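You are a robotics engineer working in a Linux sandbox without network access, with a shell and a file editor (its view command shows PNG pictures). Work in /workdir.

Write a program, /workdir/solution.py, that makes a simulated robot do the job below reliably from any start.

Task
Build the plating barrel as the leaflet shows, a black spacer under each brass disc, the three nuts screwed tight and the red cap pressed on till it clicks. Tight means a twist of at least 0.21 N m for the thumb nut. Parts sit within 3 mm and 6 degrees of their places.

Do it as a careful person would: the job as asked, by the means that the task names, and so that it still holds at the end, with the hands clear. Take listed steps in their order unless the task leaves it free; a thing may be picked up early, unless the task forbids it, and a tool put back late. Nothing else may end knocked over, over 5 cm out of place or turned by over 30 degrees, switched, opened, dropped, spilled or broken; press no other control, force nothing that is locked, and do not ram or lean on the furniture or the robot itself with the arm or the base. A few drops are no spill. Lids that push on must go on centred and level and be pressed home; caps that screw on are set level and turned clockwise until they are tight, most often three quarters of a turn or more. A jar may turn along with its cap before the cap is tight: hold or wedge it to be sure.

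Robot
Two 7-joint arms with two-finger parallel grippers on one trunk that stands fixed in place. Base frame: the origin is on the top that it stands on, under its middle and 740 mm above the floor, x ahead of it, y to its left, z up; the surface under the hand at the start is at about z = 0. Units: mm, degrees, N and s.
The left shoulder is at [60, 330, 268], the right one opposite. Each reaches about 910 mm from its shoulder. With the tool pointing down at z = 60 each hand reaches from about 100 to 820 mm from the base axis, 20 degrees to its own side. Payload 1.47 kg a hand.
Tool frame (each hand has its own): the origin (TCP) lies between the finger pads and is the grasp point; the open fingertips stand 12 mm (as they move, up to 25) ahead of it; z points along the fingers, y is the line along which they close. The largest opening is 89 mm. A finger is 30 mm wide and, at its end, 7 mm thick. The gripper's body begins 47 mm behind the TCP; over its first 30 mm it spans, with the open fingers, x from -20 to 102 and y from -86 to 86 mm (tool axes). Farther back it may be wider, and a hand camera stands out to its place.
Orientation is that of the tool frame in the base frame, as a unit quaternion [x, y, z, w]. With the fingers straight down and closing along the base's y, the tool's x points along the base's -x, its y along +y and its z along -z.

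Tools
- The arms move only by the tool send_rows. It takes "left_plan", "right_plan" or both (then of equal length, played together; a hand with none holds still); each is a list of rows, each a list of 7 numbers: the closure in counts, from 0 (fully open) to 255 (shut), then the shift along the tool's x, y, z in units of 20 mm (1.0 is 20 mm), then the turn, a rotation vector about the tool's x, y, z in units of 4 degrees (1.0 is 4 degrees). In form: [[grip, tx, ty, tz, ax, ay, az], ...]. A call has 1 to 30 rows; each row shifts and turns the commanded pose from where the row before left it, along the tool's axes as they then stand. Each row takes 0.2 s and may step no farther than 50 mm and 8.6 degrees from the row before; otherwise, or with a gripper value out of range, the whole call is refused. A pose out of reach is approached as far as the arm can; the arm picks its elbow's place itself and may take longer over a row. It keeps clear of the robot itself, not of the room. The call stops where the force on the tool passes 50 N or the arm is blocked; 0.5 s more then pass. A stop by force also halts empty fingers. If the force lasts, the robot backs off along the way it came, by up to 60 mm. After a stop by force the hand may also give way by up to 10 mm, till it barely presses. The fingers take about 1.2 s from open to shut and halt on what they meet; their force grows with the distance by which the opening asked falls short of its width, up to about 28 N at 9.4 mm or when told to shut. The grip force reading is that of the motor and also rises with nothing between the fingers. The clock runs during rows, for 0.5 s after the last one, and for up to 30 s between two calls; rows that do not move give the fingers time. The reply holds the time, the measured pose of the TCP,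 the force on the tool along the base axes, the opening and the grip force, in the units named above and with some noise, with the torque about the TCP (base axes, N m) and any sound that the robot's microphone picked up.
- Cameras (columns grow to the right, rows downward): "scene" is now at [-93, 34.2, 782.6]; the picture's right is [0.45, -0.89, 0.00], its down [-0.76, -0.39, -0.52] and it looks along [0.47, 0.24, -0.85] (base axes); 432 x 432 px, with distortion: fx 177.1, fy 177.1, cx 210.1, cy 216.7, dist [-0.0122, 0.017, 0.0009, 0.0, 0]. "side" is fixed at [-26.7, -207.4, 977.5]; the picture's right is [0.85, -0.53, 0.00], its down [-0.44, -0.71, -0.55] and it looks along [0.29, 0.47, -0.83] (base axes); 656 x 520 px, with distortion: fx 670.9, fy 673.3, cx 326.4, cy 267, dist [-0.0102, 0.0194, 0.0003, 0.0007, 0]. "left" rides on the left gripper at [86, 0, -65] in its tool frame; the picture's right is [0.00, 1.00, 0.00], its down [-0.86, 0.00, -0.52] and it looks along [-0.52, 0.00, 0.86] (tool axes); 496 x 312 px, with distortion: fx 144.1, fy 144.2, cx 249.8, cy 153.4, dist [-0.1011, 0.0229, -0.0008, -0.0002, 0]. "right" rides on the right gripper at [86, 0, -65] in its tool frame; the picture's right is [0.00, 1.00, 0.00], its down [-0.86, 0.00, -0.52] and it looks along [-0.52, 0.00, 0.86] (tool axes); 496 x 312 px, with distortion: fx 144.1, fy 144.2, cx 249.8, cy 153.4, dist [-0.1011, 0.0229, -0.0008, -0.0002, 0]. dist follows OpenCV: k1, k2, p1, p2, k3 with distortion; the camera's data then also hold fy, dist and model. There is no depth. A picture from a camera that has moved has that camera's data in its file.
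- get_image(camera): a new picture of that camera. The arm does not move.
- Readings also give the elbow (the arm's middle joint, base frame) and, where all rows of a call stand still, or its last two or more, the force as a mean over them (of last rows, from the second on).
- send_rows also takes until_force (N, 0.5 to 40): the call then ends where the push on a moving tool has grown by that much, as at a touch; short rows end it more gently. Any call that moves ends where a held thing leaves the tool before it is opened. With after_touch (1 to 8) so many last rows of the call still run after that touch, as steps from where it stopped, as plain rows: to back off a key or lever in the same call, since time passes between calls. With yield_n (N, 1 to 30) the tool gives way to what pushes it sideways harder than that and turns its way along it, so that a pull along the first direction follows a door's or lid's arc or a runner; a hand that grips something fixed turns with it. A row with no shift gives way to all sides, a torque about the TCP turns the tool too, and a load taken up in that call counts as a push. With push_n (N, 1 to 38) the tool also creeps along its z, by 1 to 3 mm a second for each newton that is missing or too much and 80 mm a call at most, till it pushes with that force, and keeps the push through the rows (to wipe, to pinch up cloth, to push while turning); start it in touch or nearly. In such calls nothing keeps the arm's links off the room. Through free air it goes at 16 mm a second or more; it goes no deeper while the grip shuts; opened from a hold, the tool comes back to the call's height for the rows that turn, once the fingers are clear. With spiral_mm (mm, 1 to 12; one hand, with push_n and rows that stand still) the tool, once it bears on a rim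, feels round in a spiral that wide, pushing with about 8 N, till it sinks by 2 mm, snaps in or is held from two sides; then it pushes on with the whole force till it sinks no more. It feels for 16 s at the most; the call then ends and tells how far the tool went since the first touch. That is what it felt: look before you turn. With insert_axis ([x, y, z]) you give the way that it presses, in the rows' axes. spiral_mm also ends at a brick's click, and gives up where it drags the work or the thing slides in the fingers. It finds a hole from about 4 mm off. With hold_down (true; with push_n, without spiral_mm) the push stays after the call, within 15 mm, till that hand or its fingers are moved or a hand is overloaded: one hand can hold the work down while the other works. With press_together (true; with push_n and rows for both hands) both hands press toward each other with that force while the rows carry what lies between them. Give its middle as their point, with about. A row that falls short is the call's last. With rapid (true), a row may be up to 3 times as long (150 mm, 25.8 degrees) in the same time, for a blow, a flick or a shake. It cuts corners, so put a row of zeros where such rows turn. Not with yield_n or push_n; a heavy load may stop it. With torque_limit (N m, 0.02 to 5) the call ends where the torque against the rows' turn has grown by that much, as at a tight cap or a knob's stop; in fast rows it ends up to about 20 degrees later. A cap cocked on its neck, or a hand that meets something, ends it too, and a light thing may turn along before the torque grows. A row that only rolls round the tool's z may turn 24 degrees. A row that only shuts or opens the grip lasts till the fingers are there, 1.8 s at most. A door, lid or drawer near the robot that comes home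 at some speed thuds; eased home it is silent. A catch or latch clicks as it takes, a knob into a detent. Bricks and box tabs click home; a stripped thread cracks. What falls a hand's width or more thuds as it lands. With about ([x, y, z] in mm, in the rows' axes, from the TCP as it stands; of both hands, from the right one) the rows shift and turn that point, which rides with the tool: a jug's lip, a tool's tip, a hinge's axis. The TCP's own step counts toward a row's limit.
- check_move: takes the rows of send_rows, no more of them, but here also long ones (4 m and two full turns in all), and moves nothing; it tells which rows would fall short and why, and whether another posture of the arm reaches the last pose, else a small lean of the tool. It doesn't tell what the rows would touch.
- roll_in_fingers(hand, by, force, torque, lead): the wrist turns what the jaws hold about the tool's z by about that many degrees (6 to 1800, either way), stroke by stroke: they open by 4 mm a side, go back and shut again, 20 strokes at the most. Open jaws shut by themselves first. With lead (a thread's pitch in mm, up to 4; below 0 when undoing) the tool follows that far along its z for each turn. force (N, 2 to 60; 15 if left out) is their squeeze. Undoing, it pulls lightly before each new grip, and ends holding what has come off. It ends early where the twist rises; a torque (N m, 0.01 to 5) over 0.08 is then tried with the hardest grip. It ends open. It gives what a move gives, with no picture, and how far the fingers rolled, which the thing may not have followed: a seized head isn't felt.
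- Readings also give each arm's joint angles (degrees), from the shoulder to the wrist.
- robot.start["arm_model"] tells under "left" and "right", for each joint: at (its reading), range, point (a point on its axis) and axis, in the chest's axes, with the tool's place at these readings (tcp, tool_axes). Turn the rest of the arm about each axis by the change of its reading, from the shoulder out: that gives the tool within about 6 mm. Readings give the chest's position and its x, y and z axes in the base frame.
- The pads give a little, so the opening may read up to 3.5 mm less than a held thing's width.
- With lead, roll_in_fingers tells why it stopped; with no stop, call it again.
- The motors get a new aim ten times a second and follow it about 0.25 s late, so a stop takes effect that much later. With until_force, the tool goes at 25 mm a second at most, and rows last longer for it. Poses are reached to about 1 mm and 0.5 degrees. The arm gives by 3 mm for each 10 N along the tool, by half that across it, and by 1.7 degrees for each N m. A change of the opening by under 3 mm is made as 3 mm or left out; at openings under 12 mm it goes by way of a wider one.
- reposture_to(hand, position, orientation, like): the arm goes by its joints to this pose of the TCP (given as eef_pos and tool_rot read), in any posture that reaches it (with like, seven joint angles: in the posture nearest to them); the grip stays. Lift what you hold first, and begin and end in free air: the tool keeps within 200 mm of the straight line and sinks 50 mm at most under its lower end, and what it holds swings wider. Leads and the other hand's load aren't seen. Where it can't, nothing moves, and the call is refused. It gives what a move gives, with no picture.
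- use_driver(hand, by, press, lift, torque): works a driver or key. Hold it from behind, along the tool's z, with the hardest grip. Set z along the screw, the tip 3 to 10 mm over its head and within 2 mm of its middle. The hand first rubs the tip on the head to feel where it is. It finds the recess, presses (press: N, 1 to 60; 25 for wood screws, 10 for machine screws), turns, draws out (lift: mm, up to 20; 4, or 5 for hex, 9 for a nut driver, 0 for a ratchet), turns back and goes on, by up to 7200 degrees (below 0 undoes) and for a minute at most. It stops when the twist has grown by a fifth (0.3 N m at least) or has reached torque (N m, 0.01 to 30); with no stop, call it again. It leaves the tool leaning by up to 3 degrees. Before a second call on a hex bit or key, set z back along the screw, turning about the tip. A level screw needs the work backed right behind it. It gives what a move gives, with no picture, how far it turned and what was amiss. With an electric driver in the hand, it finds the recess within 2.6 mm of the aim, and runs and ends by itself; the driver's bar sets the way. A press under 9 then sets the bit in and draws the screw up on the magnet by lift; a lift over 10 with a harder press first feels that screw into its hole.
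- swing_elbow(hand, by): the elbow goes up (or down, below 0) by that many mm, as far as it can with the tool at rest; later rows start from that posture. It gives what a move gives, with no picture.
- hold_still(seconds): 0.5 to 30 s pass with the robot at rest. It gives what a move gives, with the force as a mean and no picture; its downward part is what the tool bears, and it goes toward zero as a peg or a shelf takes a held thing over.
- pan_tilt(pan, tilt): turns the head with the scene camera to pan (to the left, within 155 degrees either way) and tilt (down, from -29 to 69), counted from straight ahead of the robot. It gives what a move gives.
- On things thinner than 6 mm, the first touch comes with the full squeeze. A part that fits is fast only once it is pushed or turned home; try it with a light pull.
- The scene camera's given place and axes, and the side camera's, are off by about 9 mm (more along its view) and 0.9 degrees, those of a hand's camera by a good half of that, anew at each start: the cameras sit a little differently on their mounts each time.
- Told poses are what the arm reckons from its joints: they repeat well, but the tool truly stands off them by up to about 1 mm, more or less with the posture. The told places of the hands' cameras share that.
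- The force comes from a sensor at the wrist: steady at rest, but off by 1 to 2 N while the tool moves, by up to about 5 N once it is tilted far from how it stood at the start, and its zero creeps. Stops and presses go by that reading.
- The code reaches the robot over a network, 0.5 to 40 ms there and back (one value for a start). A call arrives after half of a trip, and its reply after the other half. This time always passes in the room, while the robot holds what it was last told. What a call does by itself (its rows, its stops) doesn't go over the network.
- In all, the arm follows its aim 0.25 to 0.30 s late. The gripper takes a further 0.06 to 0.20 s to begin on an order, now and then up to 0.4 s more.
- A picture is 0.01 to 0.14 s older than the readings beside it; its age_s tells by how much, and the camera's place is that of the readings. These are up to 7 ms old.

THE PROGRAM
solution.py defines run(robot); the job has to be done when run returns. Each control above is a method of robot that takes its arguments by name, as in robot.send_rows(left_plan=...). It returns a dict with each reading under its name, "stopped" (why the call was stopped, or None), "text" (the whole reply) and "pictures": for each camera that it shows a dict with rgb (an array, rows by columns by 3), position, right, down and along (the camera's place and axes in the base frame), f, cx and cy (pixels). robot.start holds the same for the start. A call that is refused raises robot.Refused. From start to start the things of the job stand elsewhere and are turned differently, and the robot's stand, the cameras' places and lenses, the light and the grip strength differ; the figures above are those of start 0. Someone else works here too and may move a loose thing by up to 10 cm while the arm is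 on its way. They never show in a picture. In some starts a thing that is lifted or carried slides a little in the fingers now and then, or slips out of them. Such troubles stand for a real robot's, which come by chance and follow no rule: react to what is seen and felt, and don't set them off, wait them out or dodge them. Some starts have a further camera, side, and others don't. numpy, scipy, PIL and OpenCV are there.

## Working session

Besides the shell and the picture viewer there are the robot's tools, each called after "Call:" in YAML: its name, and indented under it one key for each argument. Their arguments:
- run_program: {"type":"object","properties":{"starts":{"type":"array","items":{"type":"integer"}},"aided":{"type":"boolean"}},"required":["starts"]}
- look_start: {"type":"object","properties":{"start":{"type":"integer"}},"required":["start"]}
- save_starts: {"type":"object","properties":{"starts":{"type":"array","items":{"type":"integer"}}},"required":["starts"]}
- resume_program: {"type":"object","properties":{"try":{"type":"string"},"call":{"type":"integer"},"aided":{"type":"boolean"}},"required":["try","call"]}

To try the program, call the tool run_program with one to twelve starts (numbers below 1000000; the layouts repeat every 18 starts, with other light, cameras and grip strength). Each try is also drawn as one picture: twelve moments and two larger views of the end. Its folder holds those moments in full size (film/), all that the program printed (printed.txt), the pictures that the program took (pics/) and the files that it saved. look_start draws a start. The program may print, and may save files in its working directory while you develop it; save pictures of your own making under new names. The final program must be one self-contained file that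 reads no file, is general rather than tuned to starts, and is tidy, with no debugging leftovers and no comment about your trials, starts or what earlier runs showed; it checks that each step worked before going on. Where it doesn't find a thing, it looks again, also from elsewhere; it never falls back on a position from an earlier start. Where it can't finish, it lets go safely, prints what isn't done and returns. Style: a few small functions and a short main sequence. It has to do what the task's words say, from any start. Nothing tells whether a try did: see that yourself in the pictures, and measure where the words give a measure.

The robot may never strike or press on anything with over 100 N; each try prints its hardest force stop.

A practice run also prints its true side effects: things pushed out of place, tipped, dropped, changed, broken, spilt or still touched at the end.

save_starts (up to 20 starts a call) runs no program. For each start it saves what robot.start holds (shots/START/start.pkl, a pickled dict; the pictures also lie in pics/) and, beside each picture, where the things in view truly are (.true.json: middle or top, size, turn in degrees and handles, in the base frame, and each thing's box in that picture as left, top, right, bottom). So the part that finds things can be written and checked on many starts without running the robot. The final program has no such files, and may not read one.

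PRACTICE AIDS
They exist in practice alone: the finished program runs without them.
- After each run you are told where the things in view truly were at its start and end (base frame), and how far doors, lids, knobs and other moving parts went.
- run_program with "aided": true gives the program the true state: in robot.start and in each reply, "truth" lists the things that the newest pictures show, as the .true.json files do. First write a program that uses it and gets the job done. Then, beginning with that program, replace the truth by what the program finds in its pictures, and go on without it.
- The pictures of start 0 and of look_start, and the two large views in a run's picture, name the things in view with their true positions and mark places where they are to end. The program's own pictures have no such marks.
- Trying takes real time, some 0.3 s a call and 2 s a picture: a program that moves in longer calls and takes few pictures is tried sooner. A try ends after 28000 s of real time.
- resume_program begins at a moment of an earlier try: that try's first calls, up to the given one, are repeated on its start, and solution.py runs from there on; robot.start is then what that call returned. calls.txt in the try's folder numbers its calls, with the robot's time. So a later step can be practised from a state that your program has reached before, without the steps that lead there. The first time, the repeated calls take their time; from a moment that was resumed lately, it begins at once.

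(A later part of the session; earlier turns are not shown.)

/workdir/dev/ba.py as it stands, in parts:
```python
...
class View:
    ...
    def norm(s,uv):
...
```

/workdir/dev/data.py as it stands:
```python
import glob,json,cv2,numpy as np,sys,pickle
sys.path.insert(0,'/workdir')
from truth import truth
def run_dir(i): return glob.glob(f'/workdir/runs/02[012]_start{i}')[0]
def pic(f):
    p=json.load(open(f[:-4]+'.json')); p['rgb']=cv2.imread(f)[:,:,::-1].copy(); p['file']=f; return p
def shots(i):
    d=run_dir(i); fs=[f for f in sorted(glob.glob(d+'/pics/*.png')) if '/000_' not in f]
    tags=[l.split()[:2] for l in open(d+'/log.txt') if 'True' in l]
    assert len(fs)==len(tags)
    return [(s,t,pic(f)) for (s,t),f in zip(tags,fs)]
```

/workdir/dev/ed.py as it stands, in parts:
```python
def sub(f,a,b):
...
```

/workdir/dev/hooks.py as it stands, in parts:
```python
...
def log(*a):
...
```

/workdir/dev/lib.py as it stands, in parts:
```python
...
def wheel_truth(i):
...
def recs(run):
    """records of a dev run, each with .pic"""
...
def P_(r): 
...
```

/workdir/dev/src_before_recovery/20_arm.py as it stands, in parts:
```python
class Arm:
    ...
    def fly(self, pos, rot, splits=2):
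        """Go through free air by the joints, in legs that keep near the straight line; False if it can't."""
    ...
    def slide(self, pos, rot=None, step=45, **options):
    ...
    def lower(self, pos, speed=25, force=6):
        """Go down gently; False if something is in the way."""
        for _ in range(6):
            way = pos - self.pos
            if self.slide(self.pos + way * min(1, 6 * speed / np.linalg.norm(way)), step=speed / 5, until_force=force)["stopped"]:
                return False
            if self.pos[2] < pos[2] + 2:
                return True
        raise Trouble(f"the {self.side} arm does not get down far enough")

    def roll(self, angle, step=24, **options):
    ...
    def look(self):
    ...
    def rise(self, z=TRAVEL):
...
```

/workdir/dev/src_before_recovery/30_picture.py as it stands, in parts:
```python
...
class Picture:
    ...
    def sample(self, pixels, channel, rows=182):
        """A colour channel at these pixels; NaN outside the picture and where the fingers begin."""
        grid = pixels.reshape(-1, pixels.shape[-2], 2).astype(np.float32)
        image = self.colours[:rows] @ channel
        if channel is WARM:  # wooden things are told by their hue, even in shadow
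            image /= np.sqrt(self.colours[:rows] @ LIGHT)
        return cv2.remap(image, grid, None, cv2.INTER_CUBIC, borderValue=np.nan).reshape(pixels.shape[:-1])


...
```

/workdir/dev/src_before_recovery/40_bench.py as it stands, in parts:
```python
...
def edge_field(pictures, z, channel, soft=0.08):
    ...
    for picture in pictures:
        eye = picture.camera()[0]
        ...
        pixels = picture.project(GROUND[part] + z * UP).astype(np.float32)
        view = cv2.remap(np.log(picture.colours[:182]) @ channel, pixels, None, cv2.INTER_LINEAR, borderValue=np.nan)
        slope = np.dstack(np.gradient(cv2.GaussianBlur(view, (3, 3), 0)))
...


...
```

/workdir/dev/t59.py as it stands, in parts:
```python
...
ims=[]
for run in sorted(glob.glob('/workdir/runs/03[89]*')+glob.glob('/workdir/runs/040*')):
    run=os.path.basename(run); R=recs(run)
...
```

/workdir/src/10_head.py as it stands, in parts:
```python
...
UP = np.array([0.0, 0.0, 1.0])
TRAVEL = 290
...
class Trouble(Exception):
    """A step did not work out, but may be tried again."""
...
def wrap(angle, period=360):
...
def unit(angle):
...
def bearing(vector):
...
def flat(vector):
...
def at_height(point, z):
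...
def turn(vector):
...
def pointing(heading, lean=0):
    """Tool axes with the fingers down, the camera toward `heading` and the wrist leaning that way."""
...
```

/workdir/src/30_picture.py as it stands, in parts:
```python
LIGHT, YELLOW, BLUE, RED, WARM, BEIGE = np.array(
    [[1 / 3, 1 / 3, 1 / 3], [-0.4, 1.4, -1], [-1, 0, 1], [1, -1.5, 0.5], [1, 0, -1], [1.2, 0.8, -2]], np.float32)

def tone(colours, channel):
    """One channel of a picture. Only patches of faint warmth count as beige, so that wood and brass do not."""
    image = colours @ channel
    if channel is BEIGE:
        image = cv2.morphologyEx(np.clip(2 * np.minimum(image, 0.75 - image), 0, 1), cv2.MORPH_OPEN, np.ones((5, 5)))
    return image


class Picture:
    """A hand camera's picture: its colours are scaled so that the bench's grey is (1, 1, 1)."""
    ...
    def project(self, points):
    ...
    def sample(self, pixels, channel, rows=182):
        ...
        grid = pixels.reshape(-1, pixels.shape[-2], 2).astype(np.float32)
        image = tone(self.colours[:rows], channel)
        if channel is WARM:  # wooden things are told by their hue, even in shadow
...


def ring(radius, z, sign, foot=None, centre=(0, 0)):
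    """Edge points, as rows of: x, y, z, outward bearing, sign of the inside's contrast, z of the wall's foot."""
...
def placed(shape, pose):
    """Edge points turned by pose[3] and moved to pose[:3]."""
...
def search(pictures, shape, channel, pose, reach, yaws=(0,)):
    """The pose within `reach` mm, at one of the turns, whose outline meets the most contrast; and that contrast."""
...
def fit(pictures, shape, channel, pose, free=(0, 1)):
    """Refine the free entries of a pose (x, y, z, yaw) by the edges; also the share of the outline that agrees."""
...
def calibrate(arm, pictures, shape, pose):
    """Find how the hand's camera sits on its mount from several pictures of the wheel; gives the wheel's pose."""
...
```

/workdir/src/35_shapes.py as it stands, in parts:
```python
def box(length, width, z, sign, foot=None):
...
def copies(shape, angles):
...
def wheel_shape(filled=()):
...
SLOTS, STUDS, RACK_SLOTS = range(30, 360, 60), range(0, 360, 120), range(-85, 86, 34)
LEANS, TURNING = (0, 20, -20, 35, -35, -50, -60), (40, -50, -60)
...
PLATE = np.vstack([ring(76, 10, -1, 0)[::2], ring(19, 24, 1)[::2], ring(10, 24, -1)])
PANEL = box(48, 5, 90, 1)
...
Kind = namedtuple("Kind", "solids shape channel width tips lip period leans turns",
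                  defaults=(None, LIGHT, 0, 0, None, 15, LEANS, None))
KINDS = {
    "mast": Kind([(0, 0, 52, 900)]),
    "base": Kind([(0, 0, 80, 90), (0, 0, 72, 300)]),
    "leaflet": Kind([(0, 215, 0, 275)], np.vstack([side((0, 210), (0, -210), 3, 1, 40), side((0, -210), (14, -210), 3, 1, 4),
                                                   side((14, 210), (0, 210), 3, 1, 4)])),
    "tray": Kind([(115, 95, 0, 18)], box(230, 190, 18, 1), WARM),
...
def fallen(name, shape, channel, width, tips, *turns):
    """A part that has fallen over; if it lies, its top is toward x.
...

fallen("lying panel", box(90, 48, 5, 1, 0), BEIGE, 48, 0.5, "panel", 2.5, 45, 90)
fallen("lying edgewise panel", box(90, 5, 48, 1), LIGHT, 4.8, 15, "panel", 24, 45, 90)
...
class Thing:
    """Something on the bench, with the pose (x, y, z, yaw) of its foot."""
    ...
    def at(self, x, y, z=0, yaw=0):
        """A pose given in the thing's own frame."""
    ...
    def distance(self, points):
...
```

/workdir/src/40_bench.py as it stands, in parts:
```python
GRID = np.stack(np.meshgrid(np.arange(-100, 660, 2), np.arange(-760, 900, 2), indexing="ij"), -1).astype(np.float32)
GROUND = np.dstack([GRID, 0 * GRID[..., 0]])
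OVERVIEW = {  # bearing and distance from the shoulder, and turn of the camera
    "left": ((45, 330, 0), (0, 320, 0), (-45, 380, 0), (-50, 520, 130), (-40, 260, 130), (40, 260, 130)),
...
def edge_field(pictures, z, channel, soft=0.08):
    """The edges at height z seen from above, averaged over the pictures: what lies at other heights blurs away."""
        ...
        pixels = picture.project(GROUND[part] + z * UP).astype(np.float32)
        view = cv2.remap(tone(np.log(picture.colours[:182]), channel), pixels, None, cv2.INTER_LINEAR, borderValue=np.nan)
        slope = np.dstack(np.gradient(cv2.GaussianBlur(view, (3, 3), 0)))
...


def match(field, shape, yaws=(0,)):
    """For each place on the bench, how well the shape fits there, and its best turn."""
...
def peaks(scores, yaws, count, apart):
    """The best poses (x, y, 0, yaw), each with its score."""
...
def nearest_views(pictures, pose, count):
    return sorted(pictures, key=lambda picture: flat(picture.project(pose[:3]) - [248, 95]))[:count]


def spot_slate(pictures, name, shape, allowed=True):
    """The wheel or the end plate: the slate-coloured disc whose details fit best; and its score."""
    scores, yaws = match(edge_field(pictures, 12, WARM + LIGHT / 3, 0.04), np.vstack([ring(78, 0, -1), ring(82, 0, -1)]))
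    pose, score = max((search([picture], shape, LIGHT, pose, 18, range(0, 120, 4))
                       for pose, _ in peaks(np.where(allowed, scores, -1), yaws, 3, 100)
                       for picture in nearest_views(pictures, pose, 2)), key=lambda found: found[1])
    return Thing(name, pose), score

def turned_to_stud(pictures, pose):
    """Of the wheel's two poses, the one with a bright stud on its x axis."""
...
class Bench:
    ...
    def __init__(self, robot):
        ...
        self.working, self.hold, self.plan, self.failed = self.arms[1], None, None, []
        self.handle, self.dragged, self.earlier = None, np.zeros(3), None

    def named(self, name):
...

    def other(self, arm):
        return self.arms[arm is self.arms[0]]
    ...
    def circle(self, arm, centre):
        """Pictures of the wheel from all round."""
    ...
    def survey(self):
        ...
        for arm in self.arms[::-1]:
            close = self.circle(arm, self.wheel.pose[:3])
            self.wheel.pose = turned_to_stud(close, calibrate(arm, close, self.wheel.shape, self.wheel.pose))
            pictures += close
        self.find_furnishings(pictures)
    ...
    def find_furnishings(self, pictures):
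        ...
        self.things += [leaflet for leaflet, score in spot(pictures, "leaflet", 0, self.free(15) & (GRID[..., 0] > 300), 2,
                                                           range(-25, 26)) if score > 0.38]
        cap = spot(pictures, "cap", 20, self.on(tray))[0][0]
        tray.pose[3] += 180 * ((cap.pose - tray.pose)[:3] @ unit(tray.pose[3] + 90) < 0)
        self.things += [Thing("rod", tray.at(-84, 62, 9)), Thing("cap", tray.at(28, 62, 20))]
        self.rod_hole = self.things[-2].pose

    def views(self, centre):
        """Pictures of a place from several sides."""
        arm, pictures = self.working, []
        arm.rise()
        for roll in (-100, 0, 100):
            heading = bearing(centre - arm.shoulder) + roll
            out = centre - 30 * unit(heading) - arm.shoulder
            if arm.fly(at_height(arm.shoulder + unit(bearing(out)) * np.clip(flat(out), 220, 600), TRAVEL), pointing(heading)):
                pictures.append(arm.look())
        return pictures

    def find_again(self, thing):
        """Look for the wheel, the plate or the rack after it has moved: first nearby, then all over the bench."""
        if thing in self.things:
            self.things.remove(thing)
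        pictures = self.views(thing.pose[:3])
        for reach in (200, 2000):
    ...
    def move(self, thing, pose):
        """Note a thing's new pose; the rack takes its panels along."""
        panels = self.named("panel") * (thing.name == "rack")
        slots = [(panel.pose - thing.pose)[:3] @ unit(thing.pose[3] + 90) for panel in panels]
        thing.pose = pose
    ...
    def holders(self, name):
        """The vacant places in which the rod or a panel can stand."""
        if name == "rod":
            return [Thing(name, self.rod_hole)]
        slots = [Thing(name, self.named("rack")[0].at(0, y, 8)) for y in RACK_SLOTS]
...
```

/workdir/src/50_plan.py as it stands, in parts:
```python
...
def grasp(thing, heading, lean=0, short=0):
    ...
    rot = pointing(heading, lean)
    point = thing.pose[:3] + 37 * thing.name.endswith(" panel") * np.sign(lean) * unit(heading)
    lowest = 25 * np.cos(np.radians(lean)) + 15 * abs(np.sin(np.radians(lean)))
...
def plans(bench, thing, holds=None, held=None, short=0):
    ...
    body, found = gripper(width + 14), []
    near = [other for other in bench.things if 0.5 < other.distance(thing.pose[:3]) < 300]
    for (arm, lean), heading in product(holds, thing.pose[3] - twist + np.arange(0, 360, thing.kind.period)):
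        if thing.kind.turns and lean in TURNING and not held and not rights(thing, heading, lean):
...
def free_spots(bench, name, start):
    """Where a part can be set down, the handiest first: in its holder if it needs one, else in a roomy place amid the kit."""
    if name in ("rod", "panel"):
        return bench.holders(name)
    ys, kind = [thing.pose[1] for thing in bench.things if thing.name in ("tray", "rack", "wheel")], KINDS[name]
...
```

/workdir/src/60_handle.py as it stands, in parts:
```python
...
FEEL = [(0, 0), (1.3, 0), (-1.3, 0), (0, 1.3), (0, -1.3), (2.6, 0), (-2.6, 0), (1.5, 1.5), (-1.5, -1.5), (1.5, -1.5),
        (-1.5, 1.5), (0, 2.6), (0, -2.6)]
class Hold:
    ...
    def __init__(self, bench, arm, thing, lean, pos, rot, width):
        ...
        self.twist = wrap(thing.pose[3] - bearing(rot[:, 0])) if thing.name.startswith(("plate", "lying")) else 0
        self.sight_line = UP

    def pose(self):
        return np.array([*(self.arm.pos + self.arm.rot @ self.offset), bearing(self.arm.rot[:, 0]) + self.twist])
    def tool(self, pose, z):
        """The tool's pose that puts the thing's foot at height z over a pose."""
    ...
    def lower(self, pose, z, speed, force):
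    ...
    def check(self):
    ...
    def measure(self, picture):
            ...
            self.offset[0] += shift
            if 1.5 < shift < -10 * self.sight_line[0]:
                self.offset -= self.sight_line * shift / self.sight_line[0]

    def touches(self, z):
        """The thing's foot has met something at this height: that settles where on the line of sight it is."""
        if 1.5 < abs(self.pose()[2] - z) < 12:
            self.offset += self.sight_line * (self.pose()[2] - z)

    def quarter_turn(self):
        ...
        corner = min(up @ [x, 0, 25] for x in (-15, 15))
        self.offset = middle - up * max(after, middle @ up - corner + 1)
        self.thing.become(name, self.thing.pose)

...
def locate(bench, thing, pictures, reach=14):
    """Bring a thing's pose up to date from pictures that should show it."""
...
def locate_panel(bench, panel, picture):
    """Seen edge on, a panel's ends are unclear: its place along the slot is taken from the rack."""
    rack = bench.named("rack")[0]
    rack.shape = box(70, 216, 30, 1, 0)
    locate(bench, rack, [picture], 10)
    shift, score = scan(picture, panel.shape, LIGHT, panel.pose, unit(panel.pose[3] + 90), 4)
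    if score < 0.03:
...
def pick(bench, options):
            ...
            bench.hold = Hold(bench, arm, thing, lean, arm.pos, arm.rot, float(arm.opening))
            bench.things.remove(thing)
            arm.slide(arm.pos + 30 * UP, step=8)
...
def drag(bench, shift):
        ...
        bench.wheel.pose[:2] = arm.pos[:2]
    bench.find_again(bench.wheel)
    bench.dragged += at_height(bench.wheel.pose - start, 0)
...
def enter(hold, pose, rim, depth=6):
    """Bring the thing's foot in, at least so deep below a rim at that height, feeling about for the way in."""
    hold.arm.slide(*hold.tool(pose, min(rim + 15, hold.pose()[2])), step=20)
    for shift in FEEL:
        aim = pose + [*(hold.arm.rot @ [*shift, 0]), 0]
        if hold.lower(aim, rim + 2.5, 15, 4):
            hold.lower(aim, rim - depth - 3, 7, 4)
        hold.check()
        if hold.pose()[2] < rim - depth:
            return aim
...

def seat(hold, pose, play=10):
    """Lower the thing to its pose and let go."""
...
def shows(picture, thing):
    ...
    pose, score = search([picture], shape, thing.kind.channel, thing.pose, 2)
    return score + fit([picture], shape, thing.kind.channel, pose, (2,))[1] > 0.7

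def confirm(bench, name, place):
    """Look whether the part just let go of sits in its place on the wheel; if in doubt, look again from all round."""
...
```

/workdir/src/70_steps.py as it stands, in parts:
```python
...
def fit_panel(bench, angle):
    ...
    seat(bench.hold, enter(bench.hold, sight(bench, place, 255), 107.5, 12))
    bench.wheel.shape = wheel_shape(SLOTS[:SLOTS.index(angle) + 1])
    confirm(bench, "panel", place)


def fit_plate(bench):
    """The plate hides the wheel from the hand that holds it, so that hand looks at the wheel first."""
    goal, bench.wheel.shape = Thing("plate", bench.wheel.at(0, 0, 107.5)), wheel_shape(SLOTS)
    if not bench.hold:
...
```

View /workdir/view/a.png

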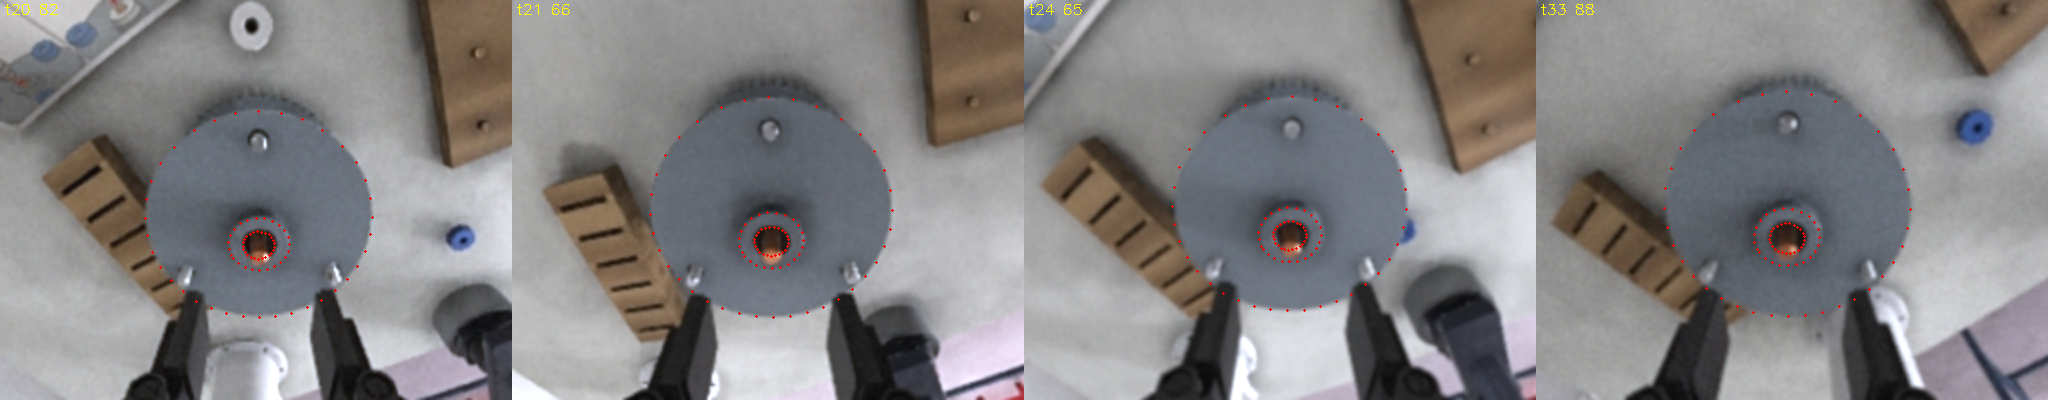

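```bash
cd /workdir; cat > dev/t60.py <<'EOF'
from lib import *
import os,collections
def sh(picture,thing):
    shape = {"plate": PLATE, "panel": PANEL}.get(thing.name, thing.shape)
    pose, score = search([picture], shape, thing.kind.channel, thing.pose, 2)
    return score+fit([picture], shape, thing.kind.channel, pose, (2,))[1]
places=[('rod',(0,0,16,0))]
for l in range(3): places+=[('spacer',(0,0,30+24*l,0)),('disc',(0,0,46+24*l,0))]
places+=[('panel',(*52*unit(a)[:2],16,a+90)) for a in SLOTS]+[('plate',(0,0,107.5,0))]+[('nut',(*61.5*unit(a)[:2],117.5,0)) for a in STUDS]+[('bush',(0,0,119.5,0)),('cap',(0,0,142,0))]
on=collections.defaultdict(list); off=collections.defaultdict(list)
for run in sorted(glob.glob('/workdir/runs/03[89]*')+glob.glob('/workdir/runs/040*')):
    run=os.path.basename(run); R=recs(run); C=[r for r in R if r.tag[-1]=='confirm']
    if len(C)!=19: print(run,len(C)); continue
    for i,(name,place) in enumerate(places):
        for j,store in ((i,on),(i-1,off)):
            if j<0: continue
            w=Thing('wheel',[p for n,p in C[j].things if n=='wheel'][0]); store[name].append(sh(P_(C[j]),Thing(name,w.at(*place))))
for n in on: print(n,'on',np.sort(on[n])[:5],'off',np.sort(off[n])[-5:])
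def spot_slate2(pictures, name, shape, allowed=True):
    rims=[match(edge_field(pictures, z, WARM + LIGHT / 3, 0.04), np.vstack([ring(r, 0, -1), ring(r+4, 0, -1)])) for r,z in ((78,12),(74,115))]
    return max((search([picture], shape, LIGHT, pose, 18, range(0, 120, 4))
                       for scores,yaws in rims for pose, _ in peaks(np.where(allowed, scores, -1), yaws, 2, 100)
                       for picture in nearest_views(pictures, pose, 2)), key=lambda found: found[1])
top=np.vstack([placed(PLATE, [0, 0, 107.5, 0]), copies(ring(3.5, 130, 1, 117.5, (61.5, 0)), STUDS)])
for run in sorted(glob.glob('/workdir/runs/03[5-9]*')+glob.glob('/workdir/runs/040*')):
    run=os.path.basename(run); R=recs(run); pl=[r.k for r in R if r.hold and r.hold[0]=='plate']
    if not pl: continue
    ks=[r.k for r in R if r.tag==['find_again','views'] and r.k>pl[-1] or r.tag[0]=='g' and r.tag[1]=='views' and r.k>pl[-1]]
    for i in range(0,len(ks),3):
        ps=[P_(R[k-1]) for k in ks[i:i+3]]; w=[p for n,p in R[ks[i]-2].things if n=='wheel']
        if not w: continue
        near=flat(GRID-w[0][:2])<200
        a,sa=spot_slate(ps,'wheel',top,near); b,sb=spot_slate2(ps,'wheel',top,near)
        print(run,ks[i:i+3],R[ks[i]-2].tag,wrap(a.pose-w[0],[9e9,9e9,9e9,120]*np.ones(4)).round(1),round(sa,2),wrap(b-w[0],np.array([9e9,9e9,9e9,120])).round(1),round(sb,2))
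EOF
python3 dev/t60.py
```

```text
040_start22 0
040_start24 14
040_start25 4
040_start26 9
040_start33 14
040_start36 8
rod on [1.12 1.15 1.17 1.19 1.22] off []
spacer on [0.   0.18 0.23 0.81 0.81] off [0.61 0.61 0.62 0.63 0.69]
disc on [0.   0.   0.   0.96 0.98] off [0.59 0.61 0.61 0.63 0.7 ]
panel on [0. 0. 0. 0. 0.] off [0.43 0.46 0.47 0.48 0.5 ]
plate on [0.   0.59 0.72 0.74 0.82] off [0.18 0.21 0.22 0.24 0.27]
nut on [0.   0.   0.   1.07 1.3 ] off [0.27 0.29 0.3  0.31 0.39]
bush on [0.   1.58 1.61 1.63 1.64] off [0.49 0.52 0.54 0.55 0.58]
cap on [0.   1.32 1.34 1.38 1.4 ] off [0.32 0.32 0.33 0.44 0.54]
037_start18 [76, 77, 78] ['fetch', 'drag'] [184.9 -88.8   0.    5.1] 0.19 [ 84.9 -48.3   0.    1.1] 0.5
037_start18 [97, 98, 99] ['put_back', 'drag'] [-113.   160.9    0.    48. ] 0.23 [-83.   45.9   0.    0. ] 0.43
039_start30 [84, 85, 86] ['fit_plate', 'confirm'] [ 0.7 -1.1  0.  -0.5] 0.55 [-0.3 -1.6  0.  -0.5] 0.56
039_start30 [99, 100, 101] ['fetch', 'drag'] [62.3  1.6  0.  -4.1] 0.48 [62.3  1.6  0.  -4.1] 0.48
039_start30 [113, 114, 115] ['put_back', 'drag'] [-58.7  -3.6   0.    2.7] 0.39 [-58.2  -3.1   0.    2.7] 0.39
039_start35 [88, 89, 90] ['fetch', 'drag'] [117.2  72.7   0.   23.1] 0.19 [25.7 -0.3  0.  -0.9] 0.52
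039_start35 [117, 118, 119] ['put_back', 'drag'] [-22.8  -2.1   0.    7.9] 0.43 [-22.8  -2.1   0.    7.9] 0.43
039_start37 [104, 105, 106] ['put_back', 'drag'] [-79.7 107.1   0.  -13.2] 0.18 [-20.2 -15.4   0.   -1.2] 0.39
040_start24 [66, 67, 68] ['fit_plate', 'confirm'] [-15.   50.3   0.  -33.1] 0.17 [-1.5 -1.7  0.  -1.1] 0.53
040_start24 [74, 75, 76] ['confirm', 'circle'] [ -8. 131.   0. -48.] 0.19 [ 0.5 61.5  0.   0. ] 0.53
040_start24 [88, 89, 90] ['persist', 'fit_plate'] [ 0.5 63.   0.   0. ] 0.5 [ 0.5 61.5  0.   0. ] 0.5
040_start33 [89, 90, 91] ['fit_plate', 'confirm'] [-45.3  41.5   0.  -58.2] 0.22 [-0.3 -1.   0.   1.8] 0.59
040_start33 [97, 98, 99] ['confirm', 'circle'] [ 71.5 -46.5   0.   24. ] 0.18 [ 45. -43.   0.  -4.] 0.5
040_start33 [111, 112, 113] ['persist', 'fit_plate'] [ -4.5 -69.5   0.  -36. ] 0.18 [ 45. -43.   0.   0.] 0.53
```

```bash
cd /workdir; cat > dev/t61.py <<'EOF'
from lib import *
import os
shape=KINDS['wheel'].shape; out=[]
for run in sorted(glob.glob('/workdir/runs/041*')+glob.glob('/workdir/runs/040*')+glob.glob('/workdir/runs/039*')):
    run=os.path.basename(run); R=recs(run); s=int(run.split('start')[1]); 
    if run=='040_start34':
        fs=sorted(glob.glob(f'/workdir/runs/{run}/pics/*.png')); print(len(fs),len(R))
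    fs=[f for f in sorted(glob.glob(f'/workdir/runs/{run}/pics/*.png')) if '/000_' not in f]
    if len(fs)!=len(R): print(run,'files',len(fs),len(R)); continue
    t=wheel_truth(s%18); w=[p for n,p in R[21].things if n=='wheel'][0]; row=[]
    for mode in (0,1):
        for side in ('left','right'):
            arm=types.SimpleNamespace(side=side,mount=np.zeros(6))
            close=[Picture(arm,pic(r.file)) for r in R[:21] if r.side==side and r.tag[-1]=='circle']
            far=[Picture(arm,pic(r.file)) for r in R[:21] if r.side==side and r.tag[-1]=='overview']
            far=[p for p in far if (abs(p.project(w[:3]+50*UP)-[248,95])<[150,75]).all()]
            pose=calibrate(arm,close+far*mode,shape,w.copy()); row.append(wrap(pose[3]-t[3],60))
            if mode: row.append(len(far))
    print(run,np.array(row)); out.append(row)
o=np.array(out); print('old',o[:,:2].std(),np.std(o[:,0]-o[:,1]),'new',o[:,[2,4]].std(),np.std(o[:,2]-o[:,4]))
EOF
python3 dev/t61.py
```

```text
039_start30 [0.23 0.21 0.4  1.   0.35 1.  ]
039_start32 [0.01 0.04 0.01 2.   0.05 4.  ]
039_start35 [-0.47 -0.41 -0.44  3.   -0.41  0.  ]
039_start37 [-0.58 -0.22 -0.37  3.   -0.22  0.  ]
040_start20 [-0.1  -0.05  0.02  4.   -0.04  3.  ]
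040_start21 [ 0.47 -0.06  0.26  4.    0.46  4.  ]
040_start22 [-0.    0.18 -0.03  4.   -0.03  4.  ]
040_start24 [0.95 0.62 0.35 4.   0.31 3.  ]
040_start25 [0.65 0.38 0.35 3.   0.06 2.  ]
040_start26 [-0.22  0.05  0.06  4.    0.18  2.  ]
040_start27 [-0.87 -0.37 -0.42  3.   -0.37  0.  ]
040_start29 [-0.29  0.52 -0.3   3.   -0.22  2.  ]
040_start31 [-0.29  0.35  0.04  2.   -0.56  1.  ]
040_start33 [0.09 0.35 0.3  3.   0.35 0.  ]
92 88
040_start34 [-1.34  0.35 -0.12  4.    0.01  4.  ]
040_start36 [-0.94 -0.31 -0.27  4.   -0.54  1.  ]
041_start0 [-0.49 -0.44 -0.29  4.   -0.43  1.  ]
041_start1 [-0.1  -0.06 -0.32  3.   -0.06  0.  ]
041_start11 [-0.5   0.26 -0.28  3.   -0.23  2.  ]
041_start14 [-0.12  0.14  0.05  2.    0.03  4.  ]
041_start15 [-0.19  0.6   0.33  3.    0.6   0.  ]
041_start2 [-0.19  0.06  0.01  4.   -0.07  3.  ]
041_start3 [-0.56  0.15  0.43  4.    0.5   4.  ]
041_start4 [-0.32 -0.03 -0.14  4.    0.02  4.  ]
041_start6 [0.56 0.14 0.42 4.   0.33 3.  ]
041_start7 [-0.01 -0.07  0.09  3.    0.15  2.  ]
041_start8 [0.08 0.76 0.2  4.   0.17 2.  ]
041_start9 [-1.07 -0.46 -0.31  3.   -0.46  0.  ]
old 0.44934298651106536 0.4557142105624241 new 0.29885670205127485 0.17547309239676515
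```

```bash
cd /workdir; cp -r src dev/src_before_panel; python3 - <<'EOF'
import sys; sys.path.insert(0,'dev')
from ed import sub
# ---- arm
sub('src/20_arm.py','''        for _ in range(6):
            way = pos - self.pos
            if self.slide(self.pos + way * min(1, 6 * speed / np.linalg.norm(way)), step=speed / 5, until_force=force)["stopped"]:
                return False
            if self.pos[2] < pos[2] + 2:
                return True
        raise Trouble(f"the {self.side} arm does not get down far enough")
''','''        limit = self.force[2] + force
        for _ in range(6):
            way = pos - self.pos
            way *= min(1, 6 * speed / np.linalg.norm(way))
            if self.slide(self.pos + way, step=speed / 5, until_force=force)["stopped"] or self.force[2] > limit:
                break
            if self.pos[2] < pos[2] + 2:
                return True
        return False
''')
# ---- picture
sub('src/30_picture.py','''def tone(colours, channel):
    """One channel of a picture. Only patches of faint warmth count as beige, so that wood and brass do not."""
    image = colours @ channel
    if channel is BEIGE:
        image = cv2.morphologyEx(np.clip(2 * np.minimum(image, 0.75 - image), 0, 1), cv2.MORPH_OPEN, np.ones((5, 5)))
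    return image


''','')
sub('src/30_picture.py','image = tone(self.colours[:rows], channel)','image = self.colours[:rows] @ channel')
sub('src/40_bench.py','tone(np.log(picture.colours[:182]), channel)','np.log(picture.colours[:182]) @ channel')
# ---- shapes
sub('src/35_shapes.py','fallen("lying panel", box(90, 48, 5, 1, 0), BEIGE,','fallen("lying panel", box(90, 48, 5, 1, 0), LIGHT,')
sub('src/35_shapes.py','''    "leaflet": Kind(''','''    "wall": Kind([(500, 2000, 0, 2000)]),
    "leaflet": Kind(''')
# ---- bench
sub('src/40_bench.py','np.arange(-100, 660, 2)','np.arange(-100, 720, 2)')
sub('src/40_bench.py','''    scores, yaws = match(edge_field(pictures, 12, WARM + LIGHT / 3, 0.04), np.vstack([ring(78, 0, -1), ring(82, 0, -1)]))
    pose, score = max((search([picture], shape, LIGHT, pose, 18, range(0, 120, 4))
                       for pose, _ in peaks(np.where(allowed, scores, -1), yaws, 3, 100)
''','''    z, radius = (115, 74) if shape[:, 2].min() > 100 else (12, 78)
    scores, yaws = match(edge_field(pictures, z, WARM + LIGHT / 3, 0.04), np.vstack([ring(radius, 0, -1), ring(radius + 4, 0, -1)]))
    pose, score = max((search([picture], shape, LIGHT, pose, 18, range(0, 120, 4))
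                       for pose, _ in peaks(np.where(allowed, scores, -1), yaws, 3, 100)
''')
sub('src/40_bench.py','''            close = self.circle(arm, self.wheel.pose[:3])
            self.wheel.pose = turned_to_stud(close, calibrate(arm, close, self.wheel.shape, self.wheel.pose))
''','''            far = [picture for picture in pictures if picture.arm is arm
                   and all(abs(picture.project(self.wheel.pose[:3] + 50 * UP) - CENTRE) < [150, 75])]
            close = self.circle(arm, self.wheel.pose[:3])
            self.wheel.pose = turned_to_stud(close, calibrate(arm, close + far, self.wheel.shape, self.wheel.pose))
''')
sub('src/40_bench.py','picture.project(pose[:3]) - [248, 95])','picture.project(pose[:3]) - CENTRE)')
sub('src/40_bench.py','OVERVIEW = {','CENTRE = (248, 95)  # of the part of a picture that the fingers leave free\nOVERVIEW = {')
sub('src/40_bench.py','''                                                           range(-25, 26)) if score > 0.38]
''','''                                                           range(-25, 26)) if score > 0.38]
        wall = min([725] + [leaflet.pose[0] + 290 for leaflet in self.named("leaflet")])  # the leaflets lean toward it
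        self.things.append(Thing("wall", [wall + 500, 0, 0, 0]))
''')
sub('src/40_bench.py','''    def views(self, centre):
        """Pictures of a place from several sides."""
        arm, pictures = self.working, []
        arm.rise()
        for roll in (-100, 0, 100):
            heading = bearing(centre - arm.shoulder) + roll
            out = centre - 30 * unit(heading) - arm.shoulder
            if arm.fly(at_height(arm.shoulder + unit(bearing(out)) * np.clip(flat(out), 220, 600), TRAVEL), pointing(heading)):
                pictures.append(arm.look())
        return pictures
''','''    def views(self, centre, offsets=(-30,)):
        """Pictures of a place from several sides, with the hand so far beyond it."""
        arm, pictures = self.working, []
        arm.rise()
        for roll, offset in product((-100, 0, 100), offsets):
            heading = bearing(centre - arm.shoulder) + roll
            out = centre + offset * unit(heading) - arm.shoulder
            pos = at_height(arm.shoulder + unit(bearing(out)) * np.clip(flat(out), 220, 600), TRAVEL)
            pos[0] = min(pos[0], 520)
            if arm.fly(pos, pointing(heading)):
                pictures.append(arm.look())
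        return pictures
''')
sub('src/40_bench.py','''        panels = self.named("panel") * (thing.name == "rack")
''','''        panels = self.racked() * (thing.name == "rack")
''')
sub('src/40_bench.py','''    def other(self, arm):''','''    def racked(self):
        return [panel for panel in self.named("panel") if panel.pose[2] == 8]

    def remove(self, thing):
        self.things = [other for other in self.things if other is not thing]

    def other(self, arm):''')
sub('src/40_bench.py','''        if thing in self.things:
            self.things.remove(thing)
        pictures = self.views''','''        self.remove(thing)
        pictures = self.views''')
sub('src/40_bench.py','''        if name in ("rod", "panel"):
            return [(one,''','''        if name == "rod":
            return [(one,''')
sub('src/40_bench.py','self.handle, self.dragged, self.earlier = None, np.zeros(3), None','self.handle, self.dragged, self.earlier, self.filled = None, np.zeros(3), None, []')
# ---- plan
sub('src/50_plan.py','''37 * thing.name.endswith(" panel") * np.sign(lean)''','''37 * (lean in TURNING and "panel" in thing.name) * np.sign(lean)''')
sub('src/50_plan.py','''    near = [other for other in bench.things if 0.5 < other.distance(thing.pose[:3]) < 300]
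''','''    near = [other for other in bench.things if 0.5 < other.distance(thing.pose[:3]) < 300 or other is bench.wheel and thing.kind.turns]
''')
# ---- handle
sub('src/60_handle.py','''        self.sight_line = UP

''','''        self.sight_line, self.slid, self.slack = -rot[2], 0, thing.solids[-1][3] - thing.kind.tips + 1

''')
sub('src/60_handle.py','''            if 1.5 < shift < -10 * self.sight_line[0]:
                self.offset -= self.sight_line * shift / self.sight_line[0]

    def touches(self, z):
        """The thing's foot has met something at this height: that settles where on the line of sight it is."""
        if 1.5 < abs(self.pose()[2] - z) < 12:
            self.offset += self.sight_line * (self.pose()[2] - z)
''','''            if shift > 1.5:
                self.slip(-shift / self.sight_line[0])

    def slip(self, drop):
        """Take the thing to be so much farther along the line of sight, if it can have slid so far and still be held."""
        if -1.5 < self.slid + drop < self.slack:
            self.slid, self.offset = self.slid + drop, self.offset + self.sight_line * drop

    def touches(self, z):
        """The thing's foot has met something at this height: that settles where on the line of sight it is."""
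        if abs(self.pose()[2] - z) > 1.5:
            self.slip((z - self.pose()[2]) / (self.arm.rot[2] @ self.sight_line))
''')
sub('src/60_handle.py','''        self.offset = middle - up * max(after, middle @ up - corner + 1)
''','''        self.offset, self.sight_line = middle - up * max(after, middle @ up - corner + 1), -up
''')
sub('src/60_handle.py','''    rack = bench.named("rack")[0]
    rack.shape = box(70, 216, 30, 1, 0)
    locate(bench, rack, [picture], 10)
''','''    if panel in bench.racked():
        rack = bench.named("rack")[0]
        rack.shape = box(70, 216, 30, 1, 0)
        locate(bench, rack, [picture], 10)
''')
sub('src/60_handle.py','bench.things.remove(thing)','bench.remove(thing)')
sub('src/60_handle.py','''    hold.arm.slide(*hold.tool(pose, min(rim + 15, hold.pose()[2])), step=20)
    for shift in FEEL:
        aim = pose + [*(hold.arm.rot @ [*shift, 0]), 0]
        if hold.lower(aim, rim + 2.5, 15, 4):
            hold.lower(aim, rim - depth - 3, 7, 4)
        hold.check()
''','''    feel = [(0, 10)] * (hold.thing.name == "rod") + FEEL  # its holes are shallow: a touch beside them tells where its foot is
    aims = [pose + [*(turn(bearing(hold.arm.rot[:, 0]) * UP) @ [x, -y, 0]), 0] for x, y in feel]
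    hold.arm.slide(*hold.tool(aims[0], min(rim + 7 + hold.slack, hold.pose()[2])), step=20)
    for aim in aims:
        if hold.lower(aim, rim + 2.5, 15, 4):
            hold.lower(aim, rim - depth - 3, 7, 4)
        if rim - depth < hold.pose()[2] < rim - 4:
            hold.lower(aim, rim - depth - 3, 7, 9)
        hold.check()
''')
sub('src/60_handle.py','def seat(hold, pose, play=10):','def seat(hold, pose, play=16):')
sub('src/60_handle.py','''pose, (2,))[1] > 0.7''','''pose, (2,))[1] > (0.45 if thing.name == "plate" else 0.7)''')
sub('src/70_steps.py','''    bench.wheel.shape = wheel_shape(SLOTS[:SLOTS.index(angle) + 1])
    confirm(bench, "panel", place)
''','''    bench.wheel.shape = wheel_shape(bench.filled + [angle])
    confirm(bench, "panel", place)
    bench.filled.append(angle)
''')
sub('src/70_steps.py','''    goal, bench.wheel.shape = Thing("plate", bench.wheel.at(0, 0, 107.5)), wheel_shape(SLOTS)''','''    goal, bench.wheel.shape = Thing("plate", bench.wheel.at(0, 0, 107.5)), wheel_shape(bench.filled)''')
EOF
grep -n "things.remove\|in self.things\|in bench.things" src/*.py
```

```text
src/40_bench.py:109:        return [thing for thing in self.things if thing.name == name]
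src/40_bench.py:115:        self.things = [other for other in self.things if other is not thing]
src/40_bench.py:176:        self.earlier = pictures, clearance(GROUND, [thing for thing in self.things if thing.kind.width]) > 5
src/40_bench.py:247:        others = [thing for thing in self.things if thing is not tray]
src/50_plan.py:41:    near = [other for other in bench.things if 0.5 < other.distance(thing.pose[:3]) < 300 or other is bench.wheel and thing.kind.turns]
src/50_plan.py:105:    return clearance(placed(thing.shape, thing.pose)[:, :3] * [1, 1, 0], [other for other in bench.things if other is not thing]).min()
src/50_plan.py:112:    ys, kind = [thing.pose[1] for thing in bench.things if thing.name in ("tray", "rack", "wheel")], KINDS[name]
src/60_handle.py:164:    least, others = effort(), [thing for thing in bench.things if thing is not wheel]
src/65_recover.py:34:    if thing in bench.things:
src/65_recover.py:35:        bench.things.remove(thing)
```

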